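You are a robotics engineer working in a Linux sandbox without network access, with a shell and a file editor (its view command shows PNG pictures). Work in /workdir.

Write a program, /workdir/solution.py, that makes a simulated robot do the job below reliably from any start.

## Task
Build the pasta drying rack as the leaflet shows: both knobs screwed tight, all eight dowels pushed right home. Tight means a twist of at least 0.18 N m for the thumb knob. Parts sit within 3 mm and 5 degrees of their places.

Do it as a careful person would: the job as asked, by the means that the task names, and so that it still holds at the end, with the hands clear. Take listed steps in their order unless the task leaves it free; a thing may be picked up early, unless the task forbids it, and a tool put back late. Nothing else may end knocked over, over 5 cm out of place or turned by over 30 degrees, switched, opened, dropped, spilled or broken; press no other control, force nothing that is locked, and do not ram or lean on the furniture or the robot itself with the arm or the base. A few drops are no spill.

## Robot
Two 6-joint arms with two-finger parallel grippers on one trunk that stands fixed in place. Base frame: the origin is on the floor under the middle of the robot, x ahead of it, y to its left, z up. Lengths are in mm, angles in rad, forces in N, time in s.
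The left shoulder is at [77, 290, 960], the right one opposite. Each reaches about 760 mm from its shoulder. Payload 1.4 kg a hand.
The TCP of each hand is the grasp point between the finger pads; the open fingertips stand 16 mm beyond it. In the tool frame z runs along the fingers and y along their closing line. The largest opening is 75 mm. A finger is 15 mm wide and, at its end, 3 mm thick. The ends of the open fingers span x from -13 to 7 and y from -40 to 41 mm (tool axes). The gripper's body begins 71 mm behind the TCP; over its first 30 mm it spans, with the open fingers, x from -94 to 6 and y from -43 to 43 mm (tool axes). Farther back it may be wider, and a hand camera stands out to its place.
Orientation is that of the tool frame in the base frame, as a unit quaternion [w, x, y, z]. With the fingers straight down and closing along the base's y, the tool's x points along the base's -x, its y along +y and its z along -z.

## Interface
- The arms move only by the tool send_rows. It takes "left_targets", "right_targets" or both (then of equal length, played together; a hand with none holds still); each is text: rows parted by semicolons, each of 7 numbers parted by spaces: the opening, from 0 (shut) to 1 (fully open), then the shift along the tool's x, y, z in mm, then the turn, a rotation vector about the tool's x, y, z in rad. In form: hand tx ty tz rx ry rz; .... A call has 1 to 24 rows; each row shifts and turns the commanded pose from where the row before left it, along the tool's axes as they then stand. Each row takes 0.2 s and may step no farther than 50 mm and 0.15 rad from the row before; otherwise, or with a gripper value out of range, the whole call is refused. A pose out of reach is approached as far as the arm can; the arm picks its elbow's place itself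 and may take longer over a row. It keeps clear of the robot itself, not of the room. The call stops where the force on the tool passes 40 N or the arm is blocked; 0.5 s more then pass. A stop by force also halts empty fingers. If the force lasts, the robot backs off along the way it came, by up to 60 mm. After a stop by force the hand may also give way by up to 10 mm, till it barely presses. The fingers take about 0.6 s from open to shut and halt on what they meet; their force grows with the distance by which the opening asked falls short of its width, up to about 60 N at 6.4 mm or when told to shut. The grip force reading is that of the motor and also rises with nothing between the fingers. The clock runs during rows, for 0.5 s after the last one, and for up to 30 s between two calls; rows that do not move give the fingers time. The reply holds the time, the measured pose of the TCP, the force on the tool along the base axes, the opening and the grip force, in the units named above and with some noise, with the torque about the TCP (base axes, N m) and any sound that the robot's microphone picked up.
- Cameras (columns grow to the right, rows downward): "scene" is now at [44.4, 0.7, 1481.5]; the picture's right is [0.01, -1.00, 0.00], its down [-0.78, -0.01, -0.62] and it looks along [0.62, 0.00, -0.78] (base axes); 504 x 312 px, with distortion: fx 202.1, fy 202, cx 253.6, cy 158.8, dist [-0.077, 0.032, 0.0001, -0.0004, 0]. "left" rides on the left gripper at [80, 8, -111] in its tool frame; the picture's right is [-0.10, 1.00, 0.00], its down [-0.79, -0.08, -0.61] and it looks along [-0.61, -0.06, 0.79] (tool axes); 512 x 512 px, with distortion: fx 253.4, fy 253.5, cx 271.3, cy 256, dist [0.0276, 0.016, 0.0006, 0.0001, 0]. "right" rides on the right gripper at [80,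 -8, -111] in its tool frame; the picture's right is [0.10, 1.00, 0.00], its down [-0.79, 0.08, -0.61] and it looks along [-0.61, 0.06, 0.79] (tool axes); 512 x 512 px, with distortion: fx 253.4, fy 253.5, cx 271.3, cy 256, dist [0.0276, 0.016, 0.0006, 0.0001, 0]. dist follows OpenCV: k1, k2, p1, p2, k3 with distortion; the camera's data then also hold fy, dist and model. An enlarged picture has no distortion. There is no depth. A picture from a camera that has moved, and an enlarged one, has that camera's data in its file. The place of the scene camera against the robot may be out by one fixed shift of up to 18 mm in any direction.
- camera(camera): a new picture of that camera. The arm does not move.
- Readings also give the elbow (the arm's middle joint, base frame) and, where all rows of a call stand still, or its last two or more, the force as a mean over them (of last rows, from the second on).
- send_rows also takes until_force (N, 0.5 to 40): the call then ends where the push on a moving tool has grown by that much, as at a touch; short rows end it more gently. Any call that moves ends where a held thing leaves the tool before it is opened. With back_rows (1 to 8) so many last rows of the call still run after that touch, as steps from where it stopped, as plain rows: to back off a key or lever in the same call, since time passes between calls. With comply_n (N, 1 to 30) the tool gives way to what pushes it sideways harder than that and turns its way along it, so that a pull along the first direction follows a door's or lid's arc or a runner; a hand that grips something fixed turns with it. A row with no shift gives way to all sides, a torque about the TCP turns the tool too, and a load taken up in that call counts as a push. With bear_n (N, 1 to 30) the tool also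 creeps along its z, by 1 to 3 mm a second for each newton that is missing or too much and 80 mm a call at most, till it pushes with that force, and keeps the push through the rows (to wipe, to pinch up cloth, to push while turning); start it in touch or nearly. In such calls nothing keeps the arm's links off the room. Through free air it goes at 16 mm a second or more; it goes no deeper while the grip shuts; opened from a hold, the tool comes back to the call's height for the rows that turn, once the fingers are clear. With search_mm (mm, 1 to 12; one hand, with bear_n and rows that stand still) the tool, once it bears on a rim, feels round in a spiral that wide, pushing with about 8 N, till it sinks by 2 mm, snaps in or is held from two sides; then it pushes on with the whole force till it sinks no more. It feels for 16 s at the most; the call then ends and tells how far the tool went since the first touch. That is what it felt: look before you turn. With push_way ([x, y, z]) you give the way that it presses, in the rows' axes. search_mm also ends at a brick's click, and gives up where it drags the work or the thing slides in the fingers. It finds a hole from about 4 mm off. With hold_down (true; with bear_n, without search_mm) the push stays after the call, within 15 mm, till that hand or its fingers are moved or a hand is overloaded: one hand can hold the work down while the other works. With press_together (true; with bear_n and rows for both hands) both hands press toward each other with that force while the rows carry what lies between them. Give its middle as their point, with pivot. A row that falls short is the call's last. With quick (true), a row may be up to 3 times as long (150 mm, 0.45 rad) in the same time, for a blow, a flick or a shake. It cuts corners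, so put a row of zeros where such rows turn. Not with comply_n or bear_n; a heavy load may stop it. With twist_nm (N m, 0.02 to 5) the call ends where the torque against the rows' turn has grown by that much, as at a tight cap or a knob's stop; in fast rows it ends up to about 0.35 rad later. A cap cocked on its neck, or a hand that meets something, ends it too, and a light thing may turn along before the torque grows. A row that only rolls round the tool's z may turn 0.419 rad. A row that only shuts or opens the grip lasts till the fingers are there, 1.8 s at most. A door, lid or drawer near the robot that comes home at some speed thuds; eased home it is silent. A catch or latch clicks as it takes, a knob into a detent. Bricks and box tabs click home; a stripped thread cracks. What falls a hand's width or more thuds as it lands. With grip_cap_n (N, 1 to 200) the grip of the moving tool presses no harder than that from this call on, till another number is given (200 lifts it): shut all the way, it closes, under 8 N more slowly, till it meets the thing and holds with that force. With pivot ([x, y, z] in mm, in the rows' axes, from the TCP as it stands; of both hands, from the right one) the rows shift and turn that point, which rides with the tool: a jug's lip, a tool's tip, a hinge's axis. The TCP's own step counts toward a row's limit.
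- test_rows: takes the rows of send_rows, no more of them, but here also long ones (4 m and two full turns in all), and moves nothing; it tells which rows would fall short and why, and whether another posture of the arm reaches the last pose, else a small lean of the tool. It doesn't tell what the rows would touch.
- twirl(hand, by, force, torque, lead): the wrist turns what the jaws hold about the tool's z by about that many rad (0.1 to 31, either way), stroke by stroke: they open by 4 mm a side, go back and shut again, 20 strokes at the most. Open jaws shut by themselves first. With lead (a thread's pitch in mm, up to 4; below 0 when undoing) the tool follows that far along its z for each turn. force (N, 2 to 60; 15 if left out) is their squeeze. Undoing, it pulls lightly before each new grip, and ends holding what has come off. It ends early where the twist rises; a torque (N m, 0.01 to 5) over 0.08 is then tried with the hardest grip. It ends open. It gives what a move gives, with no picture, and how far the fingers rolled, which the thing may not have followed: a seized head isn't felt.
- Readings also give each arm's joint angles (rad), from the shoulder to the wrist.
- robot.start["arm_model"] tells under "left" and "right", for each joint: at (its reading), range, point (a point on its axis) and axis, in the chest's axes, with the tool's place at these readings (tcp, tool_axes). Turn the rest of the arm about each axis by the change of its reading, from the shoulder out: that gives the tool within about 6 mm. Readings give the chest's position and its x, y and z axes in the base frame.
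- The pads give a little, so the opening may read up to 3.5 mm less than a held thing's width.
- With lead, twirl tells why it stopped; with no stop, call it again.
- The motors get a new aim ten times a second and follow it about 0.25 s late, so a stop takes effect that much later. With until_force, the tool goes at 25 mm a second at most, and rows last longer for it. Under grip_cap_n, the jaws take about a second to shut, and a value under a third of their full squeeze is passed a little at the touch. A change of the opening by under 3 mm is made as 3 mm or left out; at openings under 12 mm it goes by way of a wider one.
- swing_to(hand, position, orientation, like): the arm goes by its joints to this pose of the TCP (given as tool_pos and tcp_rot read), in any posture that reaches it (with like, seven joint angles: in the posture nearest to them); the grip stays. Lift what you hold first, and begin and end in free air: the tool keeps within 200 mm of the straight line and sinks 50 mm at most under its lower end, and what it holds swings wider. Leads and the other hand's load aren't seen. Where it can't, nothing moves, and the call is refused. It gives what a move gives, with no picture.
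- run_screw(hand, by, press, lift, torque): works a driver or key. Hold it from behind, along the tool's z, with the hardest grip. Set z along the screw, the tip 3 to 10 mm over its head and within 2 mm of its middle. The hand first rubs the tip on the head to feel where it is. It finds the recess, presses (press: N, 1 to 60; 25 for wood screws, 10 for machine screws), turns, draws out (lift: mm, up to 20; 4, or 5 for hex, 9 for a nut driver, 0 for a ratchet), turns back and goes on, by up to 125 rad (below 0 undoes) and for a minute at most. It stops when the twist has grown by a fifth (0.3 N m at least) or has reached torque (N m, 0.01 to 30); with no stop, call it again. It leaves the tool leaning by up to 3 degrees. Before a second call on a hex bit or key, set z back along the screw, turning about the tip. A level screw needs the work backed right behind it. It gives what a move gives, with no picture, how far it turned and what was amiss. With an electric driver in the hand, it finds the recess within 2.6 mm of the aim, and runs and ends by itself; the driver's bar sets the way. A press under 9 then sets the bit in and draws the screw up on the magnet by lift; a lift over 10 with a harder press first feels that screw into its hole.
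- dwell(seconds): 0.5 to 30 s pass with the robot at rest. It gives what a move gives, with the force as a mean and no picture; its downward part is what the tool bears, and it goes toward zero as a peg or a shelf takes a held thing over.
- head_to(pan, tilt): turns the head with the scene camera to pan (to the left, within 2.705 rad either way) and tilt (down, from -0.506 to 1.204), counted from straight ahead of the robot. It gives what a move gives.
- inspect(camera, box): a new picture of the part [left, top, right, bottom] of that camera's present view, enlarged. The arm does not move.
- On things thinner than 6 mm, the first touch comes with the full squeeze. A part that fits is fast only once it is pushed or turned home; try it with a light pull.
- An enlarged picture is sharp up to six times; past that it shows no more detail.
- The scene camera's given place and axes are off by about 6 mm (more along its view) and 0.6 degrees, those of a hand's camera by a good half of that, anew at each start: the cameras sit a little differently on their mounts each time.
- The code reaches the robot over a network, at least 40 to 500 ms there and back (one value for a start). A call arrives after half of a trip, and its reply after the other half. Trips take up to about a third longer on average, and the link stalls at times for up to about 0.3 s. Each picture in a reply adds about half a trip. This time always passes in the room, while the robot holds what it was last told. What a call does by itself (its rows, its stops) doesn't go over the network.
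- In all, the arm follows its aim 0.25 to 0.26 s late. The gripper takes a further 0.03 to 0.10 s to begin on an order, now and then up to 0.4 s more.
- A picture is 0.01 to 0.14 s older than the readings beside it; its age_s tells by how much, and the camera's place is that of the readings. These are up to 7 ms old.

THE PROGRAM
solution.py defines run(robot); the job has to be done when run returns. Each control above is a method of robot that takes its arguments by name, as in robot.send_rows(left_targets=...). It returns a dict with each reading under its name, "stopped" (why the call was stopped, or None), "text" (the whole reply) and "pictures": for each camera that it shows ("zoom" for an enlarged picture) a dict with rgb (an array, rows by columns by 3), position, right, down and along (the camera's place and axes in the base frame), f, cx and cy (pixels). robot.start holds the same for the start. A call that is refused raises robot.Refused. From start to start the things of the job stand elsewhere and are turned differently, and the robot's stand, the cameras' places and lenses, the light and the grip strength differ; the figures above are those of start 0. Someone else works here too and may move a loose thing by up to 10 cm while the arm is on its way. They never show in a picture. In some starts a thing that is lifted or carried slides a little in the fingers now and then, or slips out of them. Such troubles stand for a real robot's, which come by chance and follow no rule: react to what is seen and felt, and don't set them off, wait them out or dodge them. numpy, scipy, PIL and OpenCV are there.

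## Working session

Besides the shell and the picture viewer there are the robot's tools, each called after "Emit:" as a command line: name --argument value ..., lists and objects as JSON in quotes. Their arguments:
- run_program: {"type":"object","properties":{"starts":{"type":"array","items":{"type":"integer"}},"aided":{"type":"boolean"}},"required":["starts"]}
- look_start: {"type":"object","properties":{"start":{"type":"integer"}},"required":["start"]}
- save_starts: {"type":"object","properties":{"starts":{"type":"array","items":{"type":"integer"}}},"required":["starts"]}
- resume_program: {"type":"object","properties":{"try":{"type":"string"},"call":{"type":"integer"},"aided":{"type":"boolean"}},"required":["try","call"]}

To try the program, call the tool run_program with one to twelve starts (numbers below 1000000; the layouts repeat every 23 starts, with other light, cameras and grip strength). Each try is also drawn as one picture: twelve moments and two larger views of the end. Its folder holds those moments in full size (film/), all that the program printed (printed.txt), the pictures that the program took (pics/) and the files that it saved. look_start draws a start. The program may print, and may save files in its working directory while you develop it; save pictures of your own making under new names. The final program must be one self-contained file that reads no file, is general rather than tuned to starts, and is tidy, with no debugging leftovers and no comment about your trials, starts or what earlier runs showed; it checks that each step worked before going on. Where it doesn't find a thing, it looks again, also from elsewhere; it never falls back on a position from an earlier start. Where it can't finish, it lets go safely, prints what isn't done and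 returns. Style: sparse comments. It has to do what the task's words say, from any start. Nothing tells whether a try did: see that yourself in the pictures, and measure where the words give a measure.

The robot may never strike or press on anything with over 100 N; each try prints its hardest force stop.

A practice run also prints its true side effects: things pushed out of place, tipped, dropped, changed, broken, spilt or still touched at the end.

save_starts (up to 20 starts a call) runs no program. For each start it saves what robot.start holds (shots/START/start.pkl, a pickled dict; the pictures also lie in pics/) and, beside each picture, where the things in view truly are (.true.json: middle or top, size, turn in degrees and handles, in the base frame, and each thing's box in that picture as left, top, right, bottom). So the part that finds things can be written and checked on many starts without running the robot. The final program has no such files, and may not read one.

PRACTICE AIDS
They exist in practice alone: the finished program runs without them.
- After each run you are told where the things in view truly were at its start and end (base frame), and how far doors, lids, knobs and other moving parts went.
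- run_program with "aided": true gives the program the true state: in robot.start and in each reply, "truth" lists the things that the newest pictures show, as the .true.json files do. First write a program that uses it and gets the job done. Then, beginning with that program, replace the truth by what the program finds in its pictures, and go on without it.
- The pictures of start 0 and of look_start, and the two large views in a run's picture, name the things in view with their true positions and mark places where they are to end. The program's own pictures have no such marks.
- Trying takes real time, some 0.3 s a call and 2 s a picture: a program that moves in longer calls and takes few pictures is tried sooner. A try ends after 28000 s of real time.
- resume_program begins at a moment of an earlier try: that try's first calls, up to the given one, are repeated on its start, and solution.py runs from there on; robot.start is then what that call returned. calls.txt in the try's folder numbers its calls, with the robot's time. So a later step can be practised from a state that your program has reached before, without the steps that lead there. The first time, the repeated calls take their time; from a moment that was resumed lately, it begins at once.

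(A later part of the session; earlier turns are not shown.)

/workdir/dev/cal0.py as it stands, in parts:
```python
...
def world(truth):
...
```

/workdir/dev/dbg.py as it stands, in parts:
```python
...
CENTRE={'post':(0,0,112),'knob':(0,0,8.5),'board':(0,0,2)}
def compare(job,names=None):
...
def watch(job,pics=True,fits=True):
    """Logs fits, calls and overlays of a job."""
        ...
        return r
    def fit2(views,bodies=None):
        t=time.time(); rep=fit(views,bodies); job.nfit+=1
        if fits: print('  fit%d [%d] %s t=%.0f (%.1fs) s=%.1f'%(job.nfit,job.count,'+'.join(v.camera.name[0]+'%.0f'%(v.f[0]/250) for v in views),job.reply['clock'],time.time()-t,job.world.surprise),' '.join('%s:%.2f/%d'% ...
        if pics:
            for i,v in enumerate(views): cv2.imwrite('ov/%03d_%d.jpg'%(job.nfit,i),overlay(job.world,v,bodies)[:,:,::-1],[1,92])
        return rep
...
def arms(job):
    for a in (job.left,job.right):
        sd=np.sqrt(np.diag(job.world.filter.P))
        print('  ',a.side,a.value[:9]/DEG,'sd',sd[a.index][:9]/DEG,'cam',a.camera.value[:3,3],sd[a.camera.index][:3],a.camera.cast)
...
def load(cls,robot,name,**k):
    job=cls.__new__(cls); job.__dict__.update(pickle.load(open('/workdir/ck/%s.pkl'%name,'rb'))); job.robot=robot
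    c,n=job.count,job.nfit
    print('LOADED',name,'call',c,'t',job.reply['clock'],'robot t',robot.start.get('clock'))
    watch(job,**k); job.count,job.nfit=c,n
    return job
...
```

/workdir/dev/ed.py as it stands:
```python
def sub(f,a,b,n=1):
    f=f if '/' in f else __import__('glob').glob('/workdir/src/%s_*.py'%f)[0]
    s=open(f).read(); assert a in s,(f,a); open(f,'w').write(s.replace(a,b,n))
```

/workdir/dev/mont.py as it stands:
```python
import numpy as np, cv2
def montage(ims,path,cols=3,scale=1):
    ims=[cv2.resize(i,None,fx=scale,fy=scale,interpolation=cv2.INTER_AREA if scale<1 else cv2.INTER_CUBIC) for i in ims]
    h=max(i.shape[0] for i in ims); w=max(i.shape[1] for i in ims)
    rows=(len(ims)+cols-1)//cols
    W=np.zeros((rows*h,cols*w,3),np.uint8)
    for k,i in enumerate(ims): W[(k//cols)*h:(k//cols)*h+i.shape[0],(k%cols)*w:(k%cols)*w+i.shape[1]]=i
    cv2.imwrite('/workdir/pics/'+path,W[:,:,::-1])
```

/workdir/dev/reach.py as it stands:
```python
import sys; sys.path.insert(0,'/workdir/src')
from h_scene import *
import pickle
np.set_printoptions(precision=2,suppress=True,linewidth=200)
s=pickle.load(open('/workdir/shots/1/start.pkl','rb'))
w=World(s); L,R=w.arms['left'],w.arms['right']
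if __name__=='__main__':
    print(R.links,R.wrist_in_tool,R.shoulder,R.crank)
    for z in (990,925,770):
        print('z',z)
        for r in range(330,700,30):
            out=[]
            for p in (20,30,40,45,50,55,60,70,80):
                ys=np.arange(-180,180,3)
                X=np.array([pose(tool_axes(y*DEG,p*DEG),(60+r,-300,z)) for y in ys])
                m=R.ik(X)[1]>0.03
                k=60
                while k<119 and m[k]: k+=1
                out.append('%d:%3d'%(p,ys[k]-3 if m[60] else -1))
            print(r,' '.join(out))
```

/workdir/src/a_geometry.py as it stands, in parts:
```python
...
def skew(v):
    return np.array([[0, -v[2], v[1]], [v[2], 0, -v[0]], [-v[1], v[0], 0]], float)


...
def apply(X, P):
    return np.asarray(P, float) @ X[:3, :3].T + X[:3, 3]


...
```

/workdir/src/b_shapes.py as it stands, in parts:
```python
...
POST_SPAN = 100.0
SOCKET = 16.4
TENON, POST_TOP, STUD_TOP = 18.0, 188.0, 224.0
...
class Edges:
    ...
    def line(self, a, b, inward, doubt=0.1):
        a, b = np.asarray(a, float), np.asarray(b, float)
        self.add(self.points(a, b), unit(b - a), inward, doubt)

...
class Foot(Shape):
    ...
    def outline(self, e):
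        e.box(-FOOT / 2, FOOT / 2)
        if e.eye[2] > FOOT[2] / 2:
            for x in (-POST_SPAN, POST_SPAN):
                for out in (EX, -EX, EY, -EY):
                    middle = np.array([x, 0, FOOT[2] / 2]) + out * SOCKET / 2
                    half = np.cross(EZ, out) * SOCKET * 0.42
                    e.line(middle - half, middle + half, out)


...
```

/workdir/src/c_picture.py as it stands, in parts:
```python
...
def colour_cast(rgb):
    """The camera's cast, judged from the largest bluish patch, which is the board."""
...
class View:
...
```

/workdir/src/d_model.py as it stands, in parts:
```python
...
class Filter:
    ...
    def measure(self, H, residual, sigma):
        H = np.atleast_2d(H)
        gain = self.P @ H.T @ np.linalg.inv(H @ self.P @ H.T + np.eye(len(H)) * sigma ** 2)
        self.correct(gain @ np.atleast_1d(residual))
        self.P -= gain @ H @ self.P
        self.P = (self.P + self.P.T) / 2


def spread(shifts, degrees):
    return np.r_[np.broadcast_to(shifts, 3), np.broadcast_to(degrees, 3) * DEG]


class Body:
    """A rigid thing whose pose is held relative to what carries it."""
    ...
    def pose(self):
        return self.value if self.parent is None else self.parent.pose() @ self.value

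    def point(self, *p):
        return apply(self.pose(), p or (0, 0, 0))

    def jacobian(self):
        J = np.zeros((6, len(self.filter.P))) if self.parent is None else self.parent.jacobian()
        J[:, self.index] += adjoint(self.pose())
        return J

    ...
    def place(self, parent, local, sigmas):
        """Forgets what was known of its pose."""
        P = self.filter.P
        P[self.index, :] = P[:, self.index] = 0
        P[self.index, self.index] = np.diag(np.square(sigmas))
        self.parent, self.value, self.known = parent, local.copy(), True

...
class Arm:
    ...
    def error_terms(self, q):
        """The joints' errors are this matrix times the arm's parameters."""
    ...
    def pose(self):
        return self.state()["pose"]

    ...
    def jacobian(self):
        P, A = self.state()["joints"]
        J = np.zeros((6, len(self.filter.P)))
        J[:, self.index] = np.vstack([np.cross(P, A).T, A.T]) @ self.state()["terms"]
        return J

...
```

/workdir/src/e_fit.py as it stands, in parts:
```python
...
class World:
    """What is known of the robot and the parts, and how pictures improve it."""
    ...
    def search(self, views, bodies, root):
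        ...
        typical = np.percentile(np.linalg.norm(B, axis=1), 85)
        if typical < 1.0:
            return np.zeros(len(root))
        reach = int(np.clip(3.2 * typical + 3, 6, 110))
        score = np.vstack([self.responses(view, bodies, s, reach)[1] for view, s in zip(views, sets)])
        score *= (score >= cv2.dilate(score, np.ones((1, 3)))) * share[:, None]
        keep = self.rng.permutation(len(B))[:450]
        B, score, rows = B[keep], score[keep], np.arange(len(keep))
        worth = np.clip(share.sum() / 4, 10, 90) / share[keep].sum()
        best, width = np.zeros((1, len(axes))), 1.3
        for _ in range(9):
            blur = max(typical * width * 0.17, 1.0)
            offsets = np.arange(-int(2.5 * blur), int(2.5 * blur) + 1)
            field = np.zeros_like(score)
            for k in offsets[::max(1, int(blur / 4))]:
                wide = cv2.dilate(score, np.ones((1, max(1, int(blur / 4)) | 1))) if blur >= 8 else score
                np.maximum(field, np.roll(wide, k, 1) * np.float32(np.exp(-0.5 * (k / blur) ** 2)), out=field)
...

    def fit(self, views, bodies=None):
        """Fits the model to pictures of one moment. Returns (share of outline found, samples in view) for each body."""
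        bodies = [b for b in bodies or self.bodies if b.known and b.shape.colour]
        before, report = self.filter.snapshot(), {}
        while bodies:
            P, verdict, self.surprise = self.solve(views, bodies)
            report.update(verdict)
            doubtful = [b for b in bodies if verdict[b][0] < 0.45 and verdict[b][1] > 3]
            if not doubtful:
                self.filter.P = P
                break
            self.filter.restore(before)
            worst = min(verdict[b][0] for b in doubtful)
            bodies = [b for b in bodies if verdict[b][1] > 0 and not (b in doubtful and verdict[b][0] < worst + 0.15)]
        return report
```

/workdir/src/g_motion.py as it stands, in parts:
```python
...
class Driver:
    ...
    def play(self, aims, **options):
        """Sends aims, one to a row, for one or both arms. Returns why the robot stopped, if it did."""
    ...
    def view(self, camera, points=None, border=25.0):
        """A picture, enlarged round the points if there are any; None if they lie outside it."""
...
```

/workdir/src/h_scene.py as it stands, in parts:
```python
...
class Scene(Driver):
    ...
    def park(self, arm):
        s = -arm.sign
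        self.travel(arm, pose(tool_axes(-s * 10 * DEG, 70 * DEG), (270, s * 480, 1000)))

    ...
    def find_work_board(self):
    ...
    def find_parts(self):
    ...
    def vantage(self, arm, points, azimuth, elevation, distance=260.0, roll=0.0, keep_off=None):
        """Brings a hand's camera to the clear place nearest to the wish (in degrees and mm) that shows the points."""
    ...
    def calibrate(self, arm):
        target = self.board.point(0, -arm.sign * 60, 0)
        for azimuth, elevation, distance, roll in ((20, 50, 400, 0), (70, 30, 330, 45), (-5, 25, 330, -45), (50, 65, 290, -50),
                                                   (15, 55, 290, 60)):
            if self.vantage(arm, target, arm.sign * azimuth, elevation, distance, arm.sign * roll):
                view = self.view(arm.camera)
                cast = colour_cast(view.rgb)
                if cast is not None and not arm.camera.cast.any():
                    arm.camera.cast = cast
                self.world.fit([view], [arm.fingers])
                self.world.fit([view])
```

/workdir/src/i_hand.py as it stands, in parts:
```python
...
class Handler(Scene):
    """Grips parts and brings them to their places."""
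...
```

View /workdir/pics/m.png

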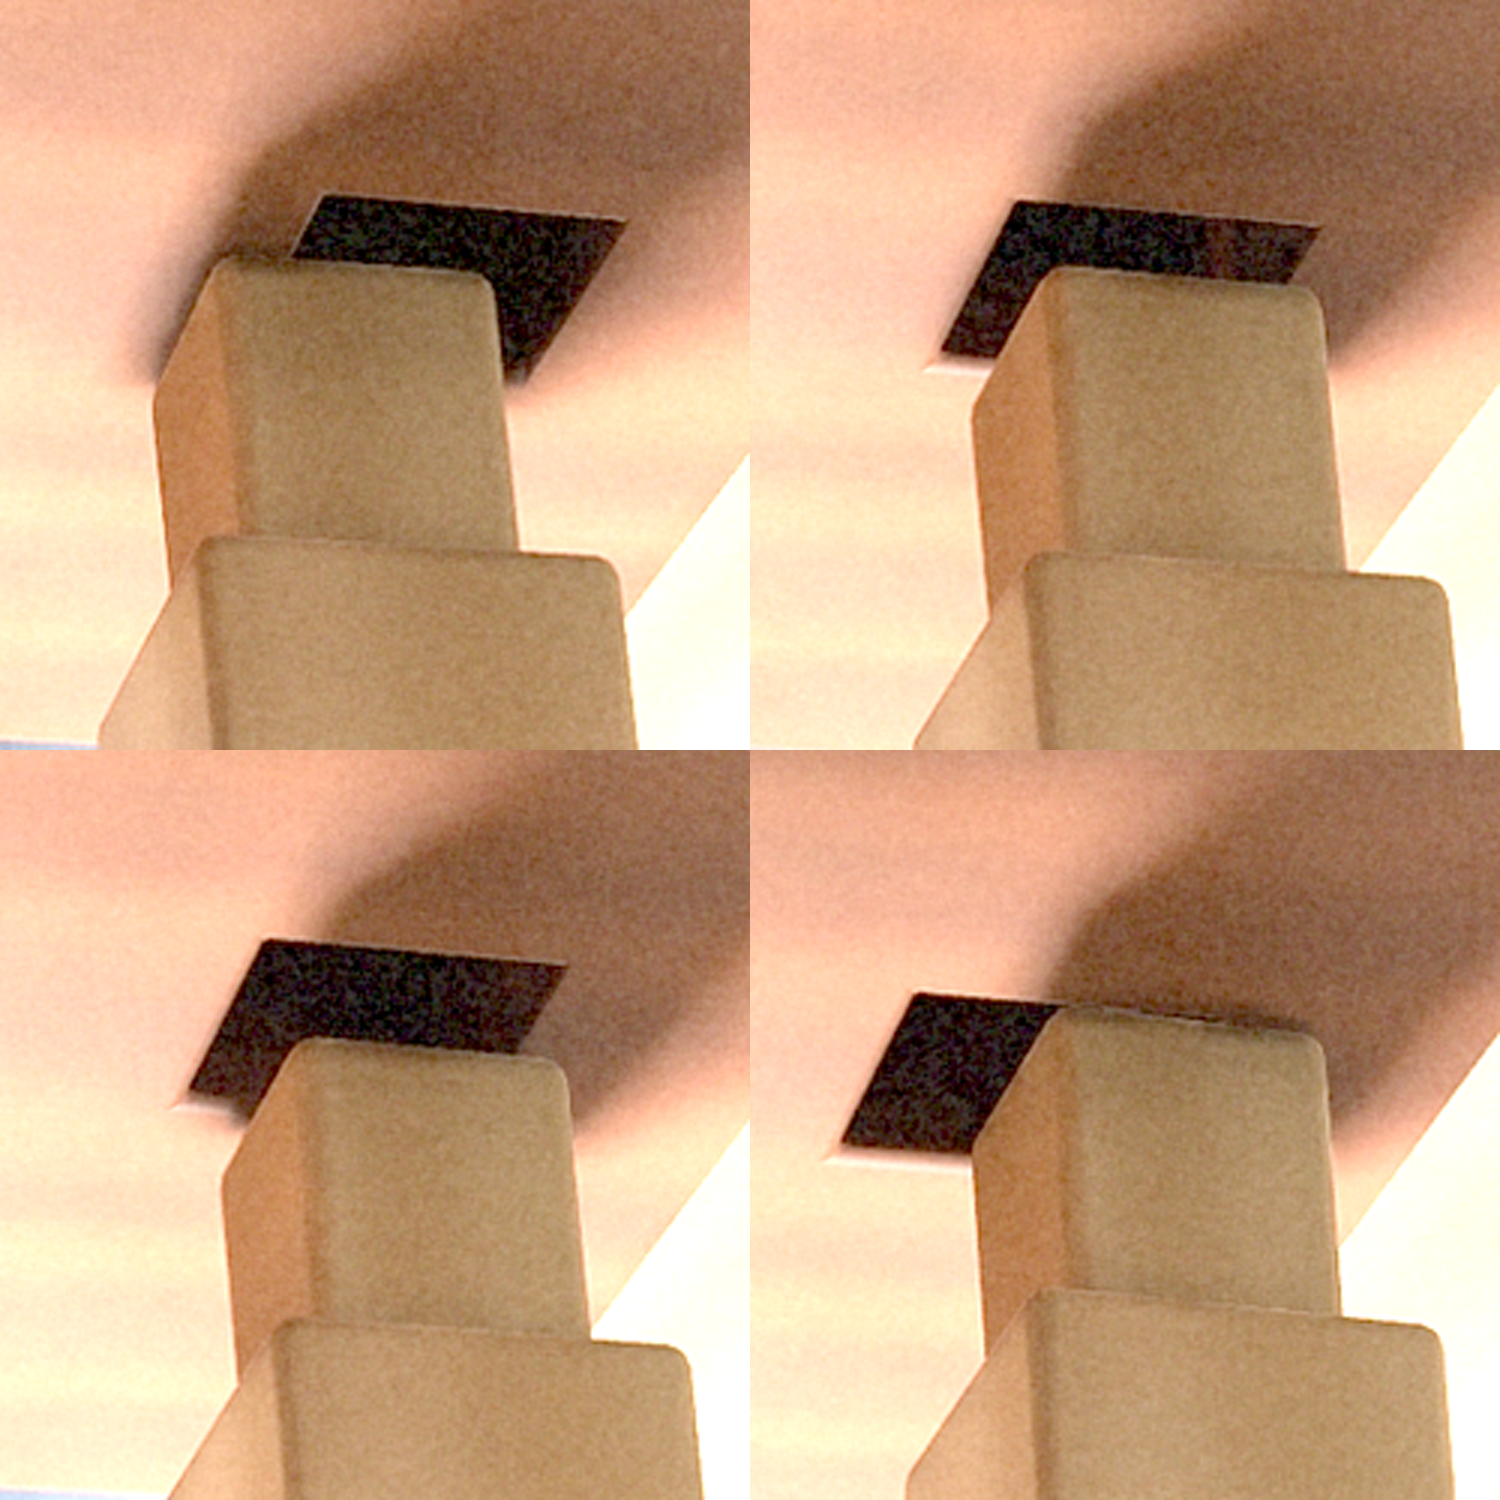

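```bash
cd /workdir/dev; python3 - <<'E'
from ed import sub
sub('b','''                    middle = np.array([x, 0, FOOT[2] / 2]) + out * SOCKET / 2
                    half = np.cross(EZ, out) * SOCKET * 0.42
                    e.line(middle - half, middle + half, out)''','''                    middle = np.array([x, 0, FOOT[2] / 2]) + out * (SOCKET / 2 + BEVEL)
                    if (e.eye - middle) @ (EZ - out) > 0:
                        middle = middle - (out + EZ) * BEVEL
                    half = np.cross(EZ, out) * SOCKET * 0.42
                    e.line(middle - half, middle + half, out, 0.2)''')
sub('b','SOCKET = 16.4','SOCKET, BEVEL = 16.4, 1.0')
sub('e','np.clip(share.sum() / 4, 10, 90)','np.clip(share.sum() / 1.5, 12, 90)')
sub('e','def fit(self, views, bodies=None):','def fit(self, views, bodies=None, least=0.45):')
sub('e','verdict[b][0] < 0.45 and','verdict[b][0] < least and')
sub('h','self.world.fit([view], [arm.fingers])','self.world.fit([view], [arm.fingers], 0.75)')
sub('./dbg.py','def fit2(views,bodies=None):','def fit2(views,bodies=None,*a):')
sub('./dbg.py','rep=fit(views,bodies)','rep=fit(views,bodies,*a)')
E
python3 - <<'E'
from reach import *
for k in range(25):
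    s=pickle.load(open('/workdir/shots/%d/start.pkl'%k,'rb'))
    w=World(s)
    print(k,[(round(w.fit([View(s['pictures'][a.side],a.camera)],[a.fingers])[a.fingers][0],2)) for a in w.arms.values()],end=' ')
E
cd ..; cat > solution.py <<'E'
import sys; sys.path.insert(0,'/workdir/dev')
from dbg import *
def run(robot):
    j=Handler(robot); watch(j,pics=False,fits=False)
    j.park(j.left); j.park(j.right)
    j.find_work_board(); j.find_parts()
    w=j.world
    for b in w.bodies:
        if b.shape.colour and b.name!='board':
            c=b.point(*CENTRE.get(b.name,(0,0,0)))
            t=min([t for t in j.truth.values() if t['name'].endswith(b.name)],key=lambda t:np.linalg.norm(c-t['centre']))
            J=b.jacobian(); H=J[:3]-skew(c)@J[3:]
            w.filter.measure(H,t['centre']-c,0.4 if b.name!='knob' else 1)
    compare(j)
    free=Body(w.filter,None,np.eye(4),np.zeros(6),name='free')
    rng=np.random.default_rng(1); log=[]
    def shot(a,tag):
        v=j.view(a.camera)
        if not a.camera.cast.any():
            c=colour_cast(v.rgb)
            if c is not None: a.camera.cast=c
        w.fit([v],[a.fingers],0.75)
        z=j.view(a.camera,apply(j.foot.pose(),j.foot.shape.corners),30)
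        w.fit([v]) if len([l for l in log if l['side']==a.side])<3 else None
        free.place(None,a.camera.pose(),spread(8,1.2)); free.cast=a.camera.cast
        oc=w.occluders; w.occluders=lambda c,wo=None: oc(a.camera)
        vs=[x for x in (v,z) if x]
        for x in vs: x.camera=free
        rep=w.fit(vs[:1]); rep=w.fit(vs); del w.occluders
        log.append(dict(side=a.side,tag=tag,q=a.q.copy(),read=a.read_pose,aim=a.aim,cam=free.pose(),P=w.filter.P[free.index,free.index].copy(),agree=rep.get(j.foot),slack=a.slack))
    for a in (j.right,j.left):
        for k in range(22):
            if j.vantage(a,j.board.point(0,0,0),a.sign*rng.uniform(-10,80),rng.uniform(20,70),rng.uniform(280,420),rng.uniform(-90,90)):
                shot(a,'new')
                if k%7==3:
                    q=a.ik(a.aim)[0]
                    for s in (1,-1):
                        j.play({a:[a.fk(q+s*DEG*np.array([2,1.5,-2,3,3,3])),a.fk(q+s*DEG*np.array([1,.7,-1,1.5,1.5,1.5])),a.fk(q)]}); shot(a,'from%d'%s)
        j.park(a)
    pickle.dump((log,{k:v for k,v in robot.start.items() if k!='truth'},{a.side:a.camera.value for a in (j.left,j.right)}),open('log.pkl','wb'))
    compare(j); arms(j)
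E
```

```text
0 [np.float64(0.98), np.float64(1.0)] 1 [np.float64(0.98), np.float64(0.98)] 2 [np.float64(0.99), np.float64(0.96)] 3 [np.float64(0.98), np.float64(1.0)] 4 [np.float64(0.98), np.float64(1.0)] 5 [np.float64(1.0), np.float64(1.0)] 6 [np.float64(0.98), np.float64(0.96)] 7 [np.float64(0.98), np.float64(0.98)] 8 [np.float64(1.0), np.float64(1.0)] 9 [np.float64(0.98), np.float64(1.0)] 10 [np.float64(0.98), np.float64(0.99)] 11 [np.float64(1.0), np.float64(0.99)] 12 [np.float64(1.0), np.float64(1.0)] 13 [np.float64(0.98), np.float64(0.94)] 14 [np.float64(0.99), np.float64(0.98)] 15 [np.float64(1.0), np.float64(0.99)] 16 [np.float64(0.95), np.float64(0.98)] 17 [np.float64(1.0), np.float64(1.0)] 18 [np.float64(0.96), np.float64(1.0)] 19 [np.float64(0.98), np.float64(1.0)] 20 [np.float64(1.0), np.float64(0.98)] 21 [np.float64(1.0), np.float64(0.99)] 22 [np.float64(0.98), np.float64(0.93)] 23 [np.float64(1.0), np.float64(1.0)] 24 [np.float64(1.0), np.float64(1.0)] 
```

Emit:
run_program --starts '[7]' --aided true

```text
start 7: the program ran to its end; ended at 38 s after 15 calls; force stops 0; side effects: none; picture: runs/013_start7/film.png
truly, at the start (base frame, mm): pasta rack foot middle [460.0, 38.0, 762.0], turned -90.0 degrees; pasta rack post middle [541.0, -91.0, 864.0], turned -90.0 degrees; pasta rack post middle [541.0, -171.0, 864.0], turned -90.0 degrees; pasta rack beam middle [459.0, 193.0, 767.0], turned -90.0 degrees; drying dowel middle [323.0, 337.0, 766.0], turned -180.0 degrees; drying dowel middle [363.0, 338.0, 766.0], turned -180.0 degrees; drying dowel middle [403.0, 338.0, 766.0], turned -180.0 degrees; drying dowel middle [443.0, 338.0, 766.0], turned -180.0 degrees; drying dowel middle [327.0, -263.0, 766.0], turned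 -180.0 degrees; drying dowel middle [367.0, -262.0, 766.0], turned -180.0 degrees; drying dowel middle [407.0, -262.0, 766.0], turned -180.0 degrees; drying dowel middle [447.0, -262.0, 766.0], turned -180.0 degrees; thumb knob middle [445.0, -124.0, 760.0], turned 164.0 degrees; thumb knob middle [303.0, -111.0, 760.0], turned -24.0 degrees; blue work board middle [440.0, 38.0, 754.0], turned -90.0 degrees
truly, at the end (base frame, mm): pasta rack foot middle [460.0, 38.0, 762.0], turned -90.0 degrees; pasta rack post middle [541.0, -91.0, 864.0], turned -90.0 degrees; pasta rack post middle [541.0, -171.0, 864.0], turned -90.0 degrees; pasta rack beam middle [459.0, 193.0, 767.0], turned -90.0 degrees; drying dowel middle [323.0, 337.0, 766.0], turned -180.0 degrees; drying dowel middle [363.0, 338.0, 766.0], turned -180.0 degrees; drying dowel middle [403.0, 338.0, 766.0], turned -180.0 degrees; drying dowel middle [443.0, 338.0, 766.0], turned -180.0 degrees; drying dowel middle [327.0, -263.0, 766.0], turned -180.0 degrees; drying dowel middle [367.0, -262.0, 766.0], turned -180.0 degrees; drying dowel middle [407.0, -262.0, 766.0], turned -180.0 degrees; drying dowel middle [447.0, -262.0, 766.0], turned -180.0 degrees; thumb knob middle [445.0, -124.0, 760.0], turned 164.0 degrees; thumb knob middle [303.0, -111.0, 760.0], turned -24.0 degrees; yellow t-shirt middle [560.0, -547.0, 772.0], its own corners (two of the hem, then the upper outer ends) [[565.0, -626.0, 741.0], [556.0, -554.0, 741.0], [659.0, -498.0, 741.0], [484.0, -602.0, 741.0]], the middle of its top edge [583.0, -463.0, 745.0], 20% lying open; checked towel middle [575.0, 570.0, 764.0], its own corners [[472.0, 656.0, 745.0], [549.0, 576.0, 741.0], [693.0, 578.0, 741.0], [609.0, 462.0, 742.0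]], 16% lying open
  est-true: foot [-0.1 -0.1 -0.1] beam [-0.2 -0.1 -0. ] post [ 0.4 -0.2 -0. ] post [ 0.3 -0.1 -0. ] dowel [-0.   0.6  0. ] dowel [-0.   0.5  0. ] dowel [0.  0.5 0. ] dowel [-0.1  0.4 -0. ] dowel [ 0.  -0.6  0. ] dowel [ 0.  -0.7  0. ] dowel [-0.1  0.4 -0.1] dowel [-0.1 -0.8  0. ] knob [0.4 0.1 0.5] knob [-0.4  0.4  0.4]
  est-true: board [-0.1 -0.2 -0. ] foot [-0.  -0.2 -0.2] beam [-0.2  0.1  0. ] post [ 0.2 -0.2 -0. ] post [ 0.4 -0.1 -0. ] dowel [-0.   0.7  0. ] dowel [0.  0.5 0. ] dowel [0.1 0.6 0. ] dowel [-0.1  0.4 -0. ] dowel [ 0.  -0.6 -0. ] dowel [-0.  -0.7  0. ] dowel [-0.2  0.3 -0.1] dowel [-0.2 -0.9  0. ] knob [ 0.4 -0.3  0.5] knob [-0.6 -0.2  0.5]
   left [ 0.48 -1.73  2.24 -2.41  0.7   2.69  0.06  0.28  0.12] sd [0.16 0.38 0.61 0.49 0.31 0.33 0.05 0.4  0.08] cam [  84.09    9.5  -109.11] [0.64 0.54 0.65] [ 0.08 -0.03]
   right [ 0.49  0.76 -1.56  1.39  1.88  1.06  0.07  0.34  0.12] sd [0.23 0.39 0.66 0.53 0.37 0.36 0.05 0.4  0.08] cam [  76.38   -5.04 -103.94] [0.62 0.5  0.56] [ 0.05 -0.03]
```

```bash
cd /workdir; sed -i 's/j.board.point(0,0,0)/j.board.point(0,0,30)/' solution.py; sed -i 's/self.board.point(0, -arm.sign \* 60, 0)/self.board.point(0, -arm.sign * 60, 35)/' src/h_scene.py
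cat > dev/cal2.py <<'E'
from reach import *
import glob
log,start,mount=pickle.load(open(glob.glob('/workdir/runs/%03d_*/log.pkl'%int(sys.argv[1]))[0],'rb'))
w=World(start)
for side in ('right','left'):
    a=w.arms[side]; print(side)
    for l in log:
        if l['side']!=side: continue
        X=l['cam']@inv(mount[side]); q=a.ik(X)[0]-a.ik(l['read'])[0]
        T=a.error_terms(l['q'])
        print('%-6s'%l['tag'],'q',np.round(l['q']/DEG),'err',q/DEG,'tq',T[:,6]+T[:,7],'sd %.2f %.2f'%(np.sqrt(np.trace(l['P'][:3,:3])),np.sqrt(np.trace(l['P'][3:,3:]))/DEG),'%.1f'%l['slack'])
E
```

```text
(no output)
```

Emit:
run_program --starts '[7]' --aided true

```text
start 7: the program ran to its end; ended at 232 s after 150 calls; force stops 0; side effects: none; picture: runs/014_start7/film.png
truly, at the start (base frame, mm): pasta rack foot middle [460.0, 38.0, 762.0], turned -90.0 degrees; pasta rack post middle [541.0, -91.0, 864.0], turned -90.0 degrees; pasta rack post middle [541.0, -171.0, 864.0], turned -90.0 degrees; pasta rack beam middle [459.0, 193.0, 767.0], turned -90.0 degrees; drying dowel middle [323.0, 337.0, 766.0], turned -180.0 degrees; drying dowel middle [363.0, 338.0, 766.0], turned -180.0 degrees; drying dowel middle [403.0, 338.0, 766.0], turned -180.0 degrees; drying dowel middle [443.0, 338.0, 766.0], turned -180.0 degrees; drying dowel middle [327.0, -263.0, 766.0], turned -180.0 degrees; drying dowel middle [367.0, -262.0, 766.0], turned -180.0 degrees; drying dowel middle [407.0, -262.0, 766.0], turned -180.0 degrees; drying dowel middle [447.0, -262.0, 766.0], turned -180.0 degrees; thumb knob middle [445.0, -124.0, 760.0], turned 164.0 degrees; thumb knob middle [303.0, -111.0, 760.0], turned -24.0 degrees; blue work board middle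 [440.0, 38.0, 754.0], turned -90.0 degrees
truly, at the end (base frame, mm): pasta rack foot middle [460.0, 38.0, 762.0], turned -90.0 degrees; pasta rack post middle [541.0, -91.0, 864.0], turned -90.0 degrees; pasta rack post middle [541.0, -171.0, 864.0], turned -90.0 degrees; pasta rack beam middle [459.0, 193.0, 767.0], turned -90.0 degrees; drying dowel middle [323.0, 337.0, 766.0], turned -180.0 degrees; drying dowel middle [363.0, 338.0, 766.0], turned -180.0 degrees; drying dowel middle [403.0, 338.0, 766.0], turned -180.0 degrees; drying dowel middle [443.0, 338.0, 766.0], turned -180.0 degrees; drying dowel middle [327.0, -263.0, 766.0], turned -180.0 degrees; drying dowel middle [367.0, -262.0, 766.0], turned -180.0 degrees; drying dowel middle [407.0, -262.0, 766.0], turned -180.0 degrees; drying dowel middle [447.0, -262.0, 766.0], turned -180.0 degrees; thumb knob middle [445.0, -124.0, 760.0], turned 164.0 degrees; thumb knob middle [303.0, -111.0, 760.0], turned -24.0 degrees; yellow t-shirt middle [560.0, -547.0, 772.0], its own corners (two of the hem, then the upper outer ends) [[565.0, -626.0, 741.0], [556.0, -554.0, 741.0], [659.0, -498.0, 741.0], [484.0, -602.0, 741.0]], the middle of its top edge [583.0, -463.0, 745.0], 20% lying open; checked towel middle [575.0, 570.0, 764.0], its own corners [[472.0, 656.0, 745.0], [549.0, 576.0, 741.0], [693.0, 578.0, 741.0], [609.0, 462.0, 742.0]], 16% lying open
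  est-true: foot [ 0.   0.1 -0.1] beam [-0.1 -0.  -0. ] post [ 0.1  0.  -0. ] post [ 0. -0. -0.] dowel [0.  0.5 0. ] dowel [-0.   0.5  0. ] dowel [0.1 0.5 0. ] dowel [-0.1  0.4 -0. ] dowel [-0.1 -0.4 -0. ] dowel [ 0.1 -0.5  0. ] dowel [ 0.1 -0.6  0. ] dowel [-0.1 -0.7 -0. ] knob [0.5 0.4 0.5] knob [-0.2  0.7  0.4]
  est-true: board [-0.2 -0.  -0.1] foot [ 0.1  0.1 -0.4] beam [-0.2  0.6 -0. ] post [ 0.4 -1.   0.1] post [-0.1 -0.7  0.1] dowel [-0.2  1.  -0. ] dowel [0.1 1.  0. ] dowel [0.3 1.3 0. ] dowel [-0.1  0.8 -0. ] dowel [-0.4 -0.6 -0.1] dowel [ 0.2 -0.7  0. ] dowel [ 0.1 -0.9 -0.1] dowel [-0.1 -0.7 -0.1] knob [ 0.3 -0.4  0.6] knob [-0.4 -0.2  0.4]
   left [ 0.61 -2.2   1.97 -2.2   0.97  2.41  0.13  0.75  0.11] sd [0.12 0.22 0.12 0.29 0.17 0.24 0.04 0.28 0.05] cam [  83.89    8.55 -109.5 ] [0.52 0.27 0.27] [ 0.08 -0.03]
   right [ 0.3  -0.07  0.17  0.34  1.51  0.8   0.03  0.4   0.11] sd [0.11 0.13 0.17 0.24 0.18 0.24 0.02 0.23 0.05] cam [  76.49   -5.16 -103.31] [0.51 0.29 0.26] [ 0.06 -0.03]
```

```bash
cd /workdir/dev; python3 cal2.py 14
```

```text
right
new    q [24. 25. 80. 59. 70. 68.] err [ 0.38  0.32 -0.54  1.01  1.92  1.05] tq [ 0.    1.33 -0.28  0.53  0.27 -0.04] sd 0.86 0.13 -1.0
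new    q [ 28. -18. 131.  28.  73.  12.] err [ 0.22 -0.16  0.32  0.49  1.63  0.56] tq [ 0.   -4.48  0.14  1.01  0.14 -0.04] sd 0.68 0.09 -1.0
new    q [ 21. -26. 151.   8.  63. -14.] err [0.35 0.09 0.24 0.34 1.34 0.83] tq [ 0.   -5.71  0.    1.15  0.15 -0.01] sd 0.58 0.08 1.0
new    q [ 29.   9. 107.  34.  73.  17.] err [0.22 0.07 0.   0.64 1.72 0.73] tq [ 0.   -0.77 -0.09  0.82  0.17 -0.04] sd 0.57 0.08 -1.0
from1  q [ 30.   9. 106.  35.  73.  18.] err [0.49 0.14 0.06 0.62 1.83 0.87] tq [ 0.   -0.7  -0.1   0.81  0.17 -0.04] sd 0.56 0.08 -1.0
from-1 q [ 29.   9. 106.  35.  72.  17.] err [0.19 0.11 0.02 0.6  1.69 0.82] tq [ 0.   -0.77 -0.09  0.82  0.17 -0.04] sd 0.55 0.08 1.0
new    q [  2.  17. 121.  21.  35.  32.] err [ 0.43  0.04 -0.36  1.08  1.37  0.9 ] tq [ 0.   -0.71 -1.14  0.53  0.46 -0.09] sd 0.53 0.08 1.0
new    q [ 28.   6. 104.  45.  70. -92.] err [ 0.27  0.14 -0.19  0.79  1.65  0.99] tq [ 0.   -1.18 -0.02  0.82  0.08  0.05] sd 0.58 0.08 -1.0
new    q [20. 18. 86. 58. 62. 47.] err [ 0.5   0.35 -0.57  1.03  1.68  0.91] tq [ 0.    0.41 -0.27  0.53  0.31 -0.05] sd 0.67 0.09 1.0
new    q [ 29.  -0.  89.  67.  76. -31.] err [ 0.39  0.11 -0.06  0.58  1.76  1.15] tq [ 0.   -2.28 -0.27  0.71  0.08  0.  ] sd 0.71 0.09 -1.0
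from1  q [ 29.  -0.  89.  67.  77. -31.] err [ 0.68  0.14 -0.03  0.52  1.79  1.03] tq [ 0.   -2.3  -0.28  0.7   0.07  0.  ] sd 0.71 0.09 -1.0
from-1 q [ 29.  -1.  90.  67.  76. -31.] err [ 0.36  0.23 -0.14  0.5   1.7   1.09] tq [ 0.   -2.38 -0.26  0.71  0.07  0.  ] sd 0.70 0.08 -0.1
new    q [17. 25. 81. 60. 57. -5.] err [ 0.51  0.24 -0.45  0.79  1.63  1.01] tq [ 0.    1.16 -0.4   0.41  0.29 -0.05] sd 0.56 0.08 1.0
new    q [27.  8. 96. 53. 72. 70.] err [ 0.31  0.16 -0.16  0.85  1.79  0.9 ] tq [ 0.   -0.88 -0.08  0.72  0.24 -0.05] sd 0.73 0.10 -1.0
new    q [ 24.  15.  80.  68.  67. -28.] err [ 0.35  0.14 -0.14  0.57  1.65  1.05] tq [ 0.   -0.08 -0.34  0.53  0.16 -0.02] sd 0.60 0.08 1.0
new    q [ 24. -10. 156. -20.  66.  29.] err [0.15 0.11 0.15 0.52 1.47 0.69] tq [ 0.   -4.39 -0.92  1.25  0.16 -0.06] sd 0.46 0.07 0.4
new    q [ 20.  14. 107.  32.  56. -16.] err [ 0.41  0.08 -0.12  0.73  1.53  0.91] tq [ 0.   -0.17 -0.31  0.73  0.26 -0.04] sd 0.48 0.07 1.0
new    q [25. 31. 67. 68. 66. -2.] err [ 0.19  0.48 -0.72  0.95  1.66  0.94] tq [ 0.    1.95 -0.4   0.43  0.22 -0.04] sd 0.57 0.08 -1.0
from1  q [25. 31. 67. 68. 66. -2.] err [ 0.49  0.46 -0.52  0.79  1.67  1.05] tq [ 0.    2.03 -0.42  0.4   0.22 -0.04] sd 0.58 0.09 -1.0
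from-1 q [25. 30. 68. 67. 66. -2.] err [ 0.25  0.47 -0.67  0.87  1.76  1.02] tq [ 0.    1.93 -0.4   0.43  0.22 -0.04] sd 0.57 0.08 1.0
new    q [  28.  -34.  152.   15.   74. -114.] err [0.05 0.06 0.17 0.53 1.07 0.53] tq [ 0.   -6.49  0.35  1.3   0.04  0.08] sd 0.55 0.07 -1.0
new    q [23. 39. 51. 81. 66. 39.] err [ 0.49  1.1  -1.98  1.76  1.79  0.96] tq [ 0.    2.74 -0.64  0.31  0.28 -0.04] sd 0.67 0.09 1.0
new    q [ 28. -31. 138.  31.  75. -55.] err [ 0.44 -0.04  0.24  0.4   1.46  0.72] tq [ 0.   -6.11  0.31  1.12  0.05  0.04] sd 0.58 0.07 -1.0
new    q [ 15. -58. 170.  13.  61. -87.] err [-0.22  0.41  0.22  0.11  0.6   0.56] tq [ 0.   -8.78  0.5   1.35  0.1   0.08] sd 0.51 0.07 1.0
left
new    q [ 17. -18. 147.   8.  71.  52.] err [ 0.54 -2.91  1.77 -1.04  1.14  2.39] tq [ 0.   -4.86 -0.18  1.11  0.18 -0.07] sd 0.52 0.08 -1.0
new    q [ 26. -18. 161. -16.  80.  32.] err [ 0.92 -3.19  1.82 -0.77  1.43  2.58] tq [ 0.   -5.36 -0.66  1.28  0.09 -0.05] sd 0.43 0.06 -1.0
new    q [ 25. -11. 113.  50.  78. -26.] err [ 0.98 -2.42  1.86 -1.73  1.32  2.73] tq [ 0.   -3.65 -0.02  0.79  0.06  0.  ] sd 0.63 0.08 1.0
from1  q [ 25. -11. 113.  50.  79. -25.] err [ 0.94 -2.38  1.87 -1.69  1.22  2.69] tq [ 0.   -3.62 -0.02  0.78  0.06  0.  ] sd 0.67 0.09 -1.0
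from-1 q [ 25. -12. 114.  50.  78. -26.] err [ 0.69 -2.51  1.98 -1.82  1.13  2.58] tq [ 0.   -3.72 -0.02  0.79  0.06  0.  ] sd 0.64 0.08 0.4
new    q [ -1.  21.  96.  58.  45. -15.] err [ 0.05 -2.08  2.64 -2.39  0.77  1.6 ] tq [ 0.    0.33 -0.78  0.17  0.38 -0.07] sd 0.46 0.07 1.0
new    q [ -3.  57.  57.  85.  35. -25.] err [ 0.05 -2.82  5.19 -4.68  0.85  1.69] tq [ 0.    3.88 -1.27 -0.38  0.41 -0.09] sd 0.44 0.07 1.0
new    q [ 21.  -3. 109.  50.  77.  72.] err [ 0.67 -2.39  2.01 -1.91  1.17  2.64] tq [ 0.   -2.5  -0.05  0.75  0.2  -0.05] sd 0.65 0.09 -1.0
new    q [ 29.   0. 104.  52.  83.  30.] err [ 0.89 -2.33  2.19 -2.08  1.21  2.75] tq [ 0.   -2.1  -0.1   0.71  0.11 -0.03] sd 0.56 0.08 -1.0
new    q [19. 28. 62. 82. 72. 18.] err [ 0.61 -3.19  4.6  -3.82  1.01  2.59] tq [ 0.    1.32 -0.67  0.27  0.2  -0.03] sd 0.66 0.09 1.0
new    q [ 15.   1. 132.  12.  66.  37.] err [ 0.34 -2.26  2.28 -2.2   0.79  2.26] tq [ 0.   -2.34 -0.54  0.92  0.23 -0.06] sd 0.42 0.07 1.0
new    q [ 27.  -9. 131.  21.  81.  23.] err [ 0.95 -2.49  1.9  -1.47  1.54  2.57] tq [ 0.   -3.39 -0.1   0.98  0.1  -0.04] sd 0.44 0.07 -1.0
from1  q [ 28.  -8. 131.  21.  82.  24.] err [ 1.1  -2.34  1.8  -1.47  1.44  2.62] tq [ 0.   -3.35 -0.09  0.98  0.09 -0.03] sd 0.44 0.07 -1.0
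from-1 q [ 27.  -9. 131.  21.  82.  23.] err [ 0.83 -2.59  2.04 -1.72  1.49  2.58] tq [ 0.   -3.39 -0.08  0.98  0.1  -0.04] sd 0.44 0.07 1.0
new    q [ 28.  -1.  93.  68.  83. -93.] err [ 1.08 -2.43  2.29 -2.13  1.24  2.86] tq [ 0.   -2.45 -0.23  0.69 -0.03  0.04] sd 0.81 0.10 -1.0
new    q [26. 22. 70. 76. 79. -1.] err [ 0.83 -2.76  3.73 -3.28  1.1   2.54] tq [ 0.    0.65 -0.53  0.38  0.11 -0.02] sd 0.71 0.10 1.0
new    q [ 27. -10. 139.  12.  85.  77.] err [ 0.89 -2.42  1.77 -1.42  1.41  2.58] tq [ 0.   -3.72 -0.22  1.08  0.12 -0.06] sd 0.44 0.07 -1.0
new    q [ 29.  10.  92.  60.  81. -38.] err [ 0.58 -2.39  2.78 -2.67  1.11  2.69] tq [ 0.   -0.81 -0.24  0.57  0.03  0.01] sd 0.69 0.10 -1.0
new    q [ 15. -38. 143.  34.  68.  -2.] err [ 0.6  -3.17  1.12 -0.21  1.01  2.19] tq [ 0.   -7.01  0.22  1.03  0.16 -0.03] sd 0.53 0.07 1.0
new    q [ 28.  12.  86.  65.  81. -16.] err [ 0.59 -2.29  2.68 -2.76  0.99  2.7 ] tq [ 0.   -0.47 -0.32  0.51  0.06 -0.01] sd 0.71 0.10 -1.0
new    q [  28.  -46.  165.   10.   80. -101.] err [ 1.54 -4.43  0.88  1.23  1.87  2.79] tq [ 0.   -7.82  0.33  1.32  0.    0.08] sd 0.52 0.07 1.0
new    q [25. 25. 64. 81. 80. 58.] err [ 0.82 -2.87  3.82 -3.31  1.25  2.72] tq [ 0.    1.01 -0.61  0.37  0.18 -0.02] sd 0.70 0.09 1.0
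new    q [ 27.  -3. 118.  35.  79. -19.] err [ 0.62 -2.27  2.14 -2.07  1.2   2.57] tq [ 0.   -2.51 -0.08  0.83  0.07  0.  ] sd 0.51 0.08 -1.0
```

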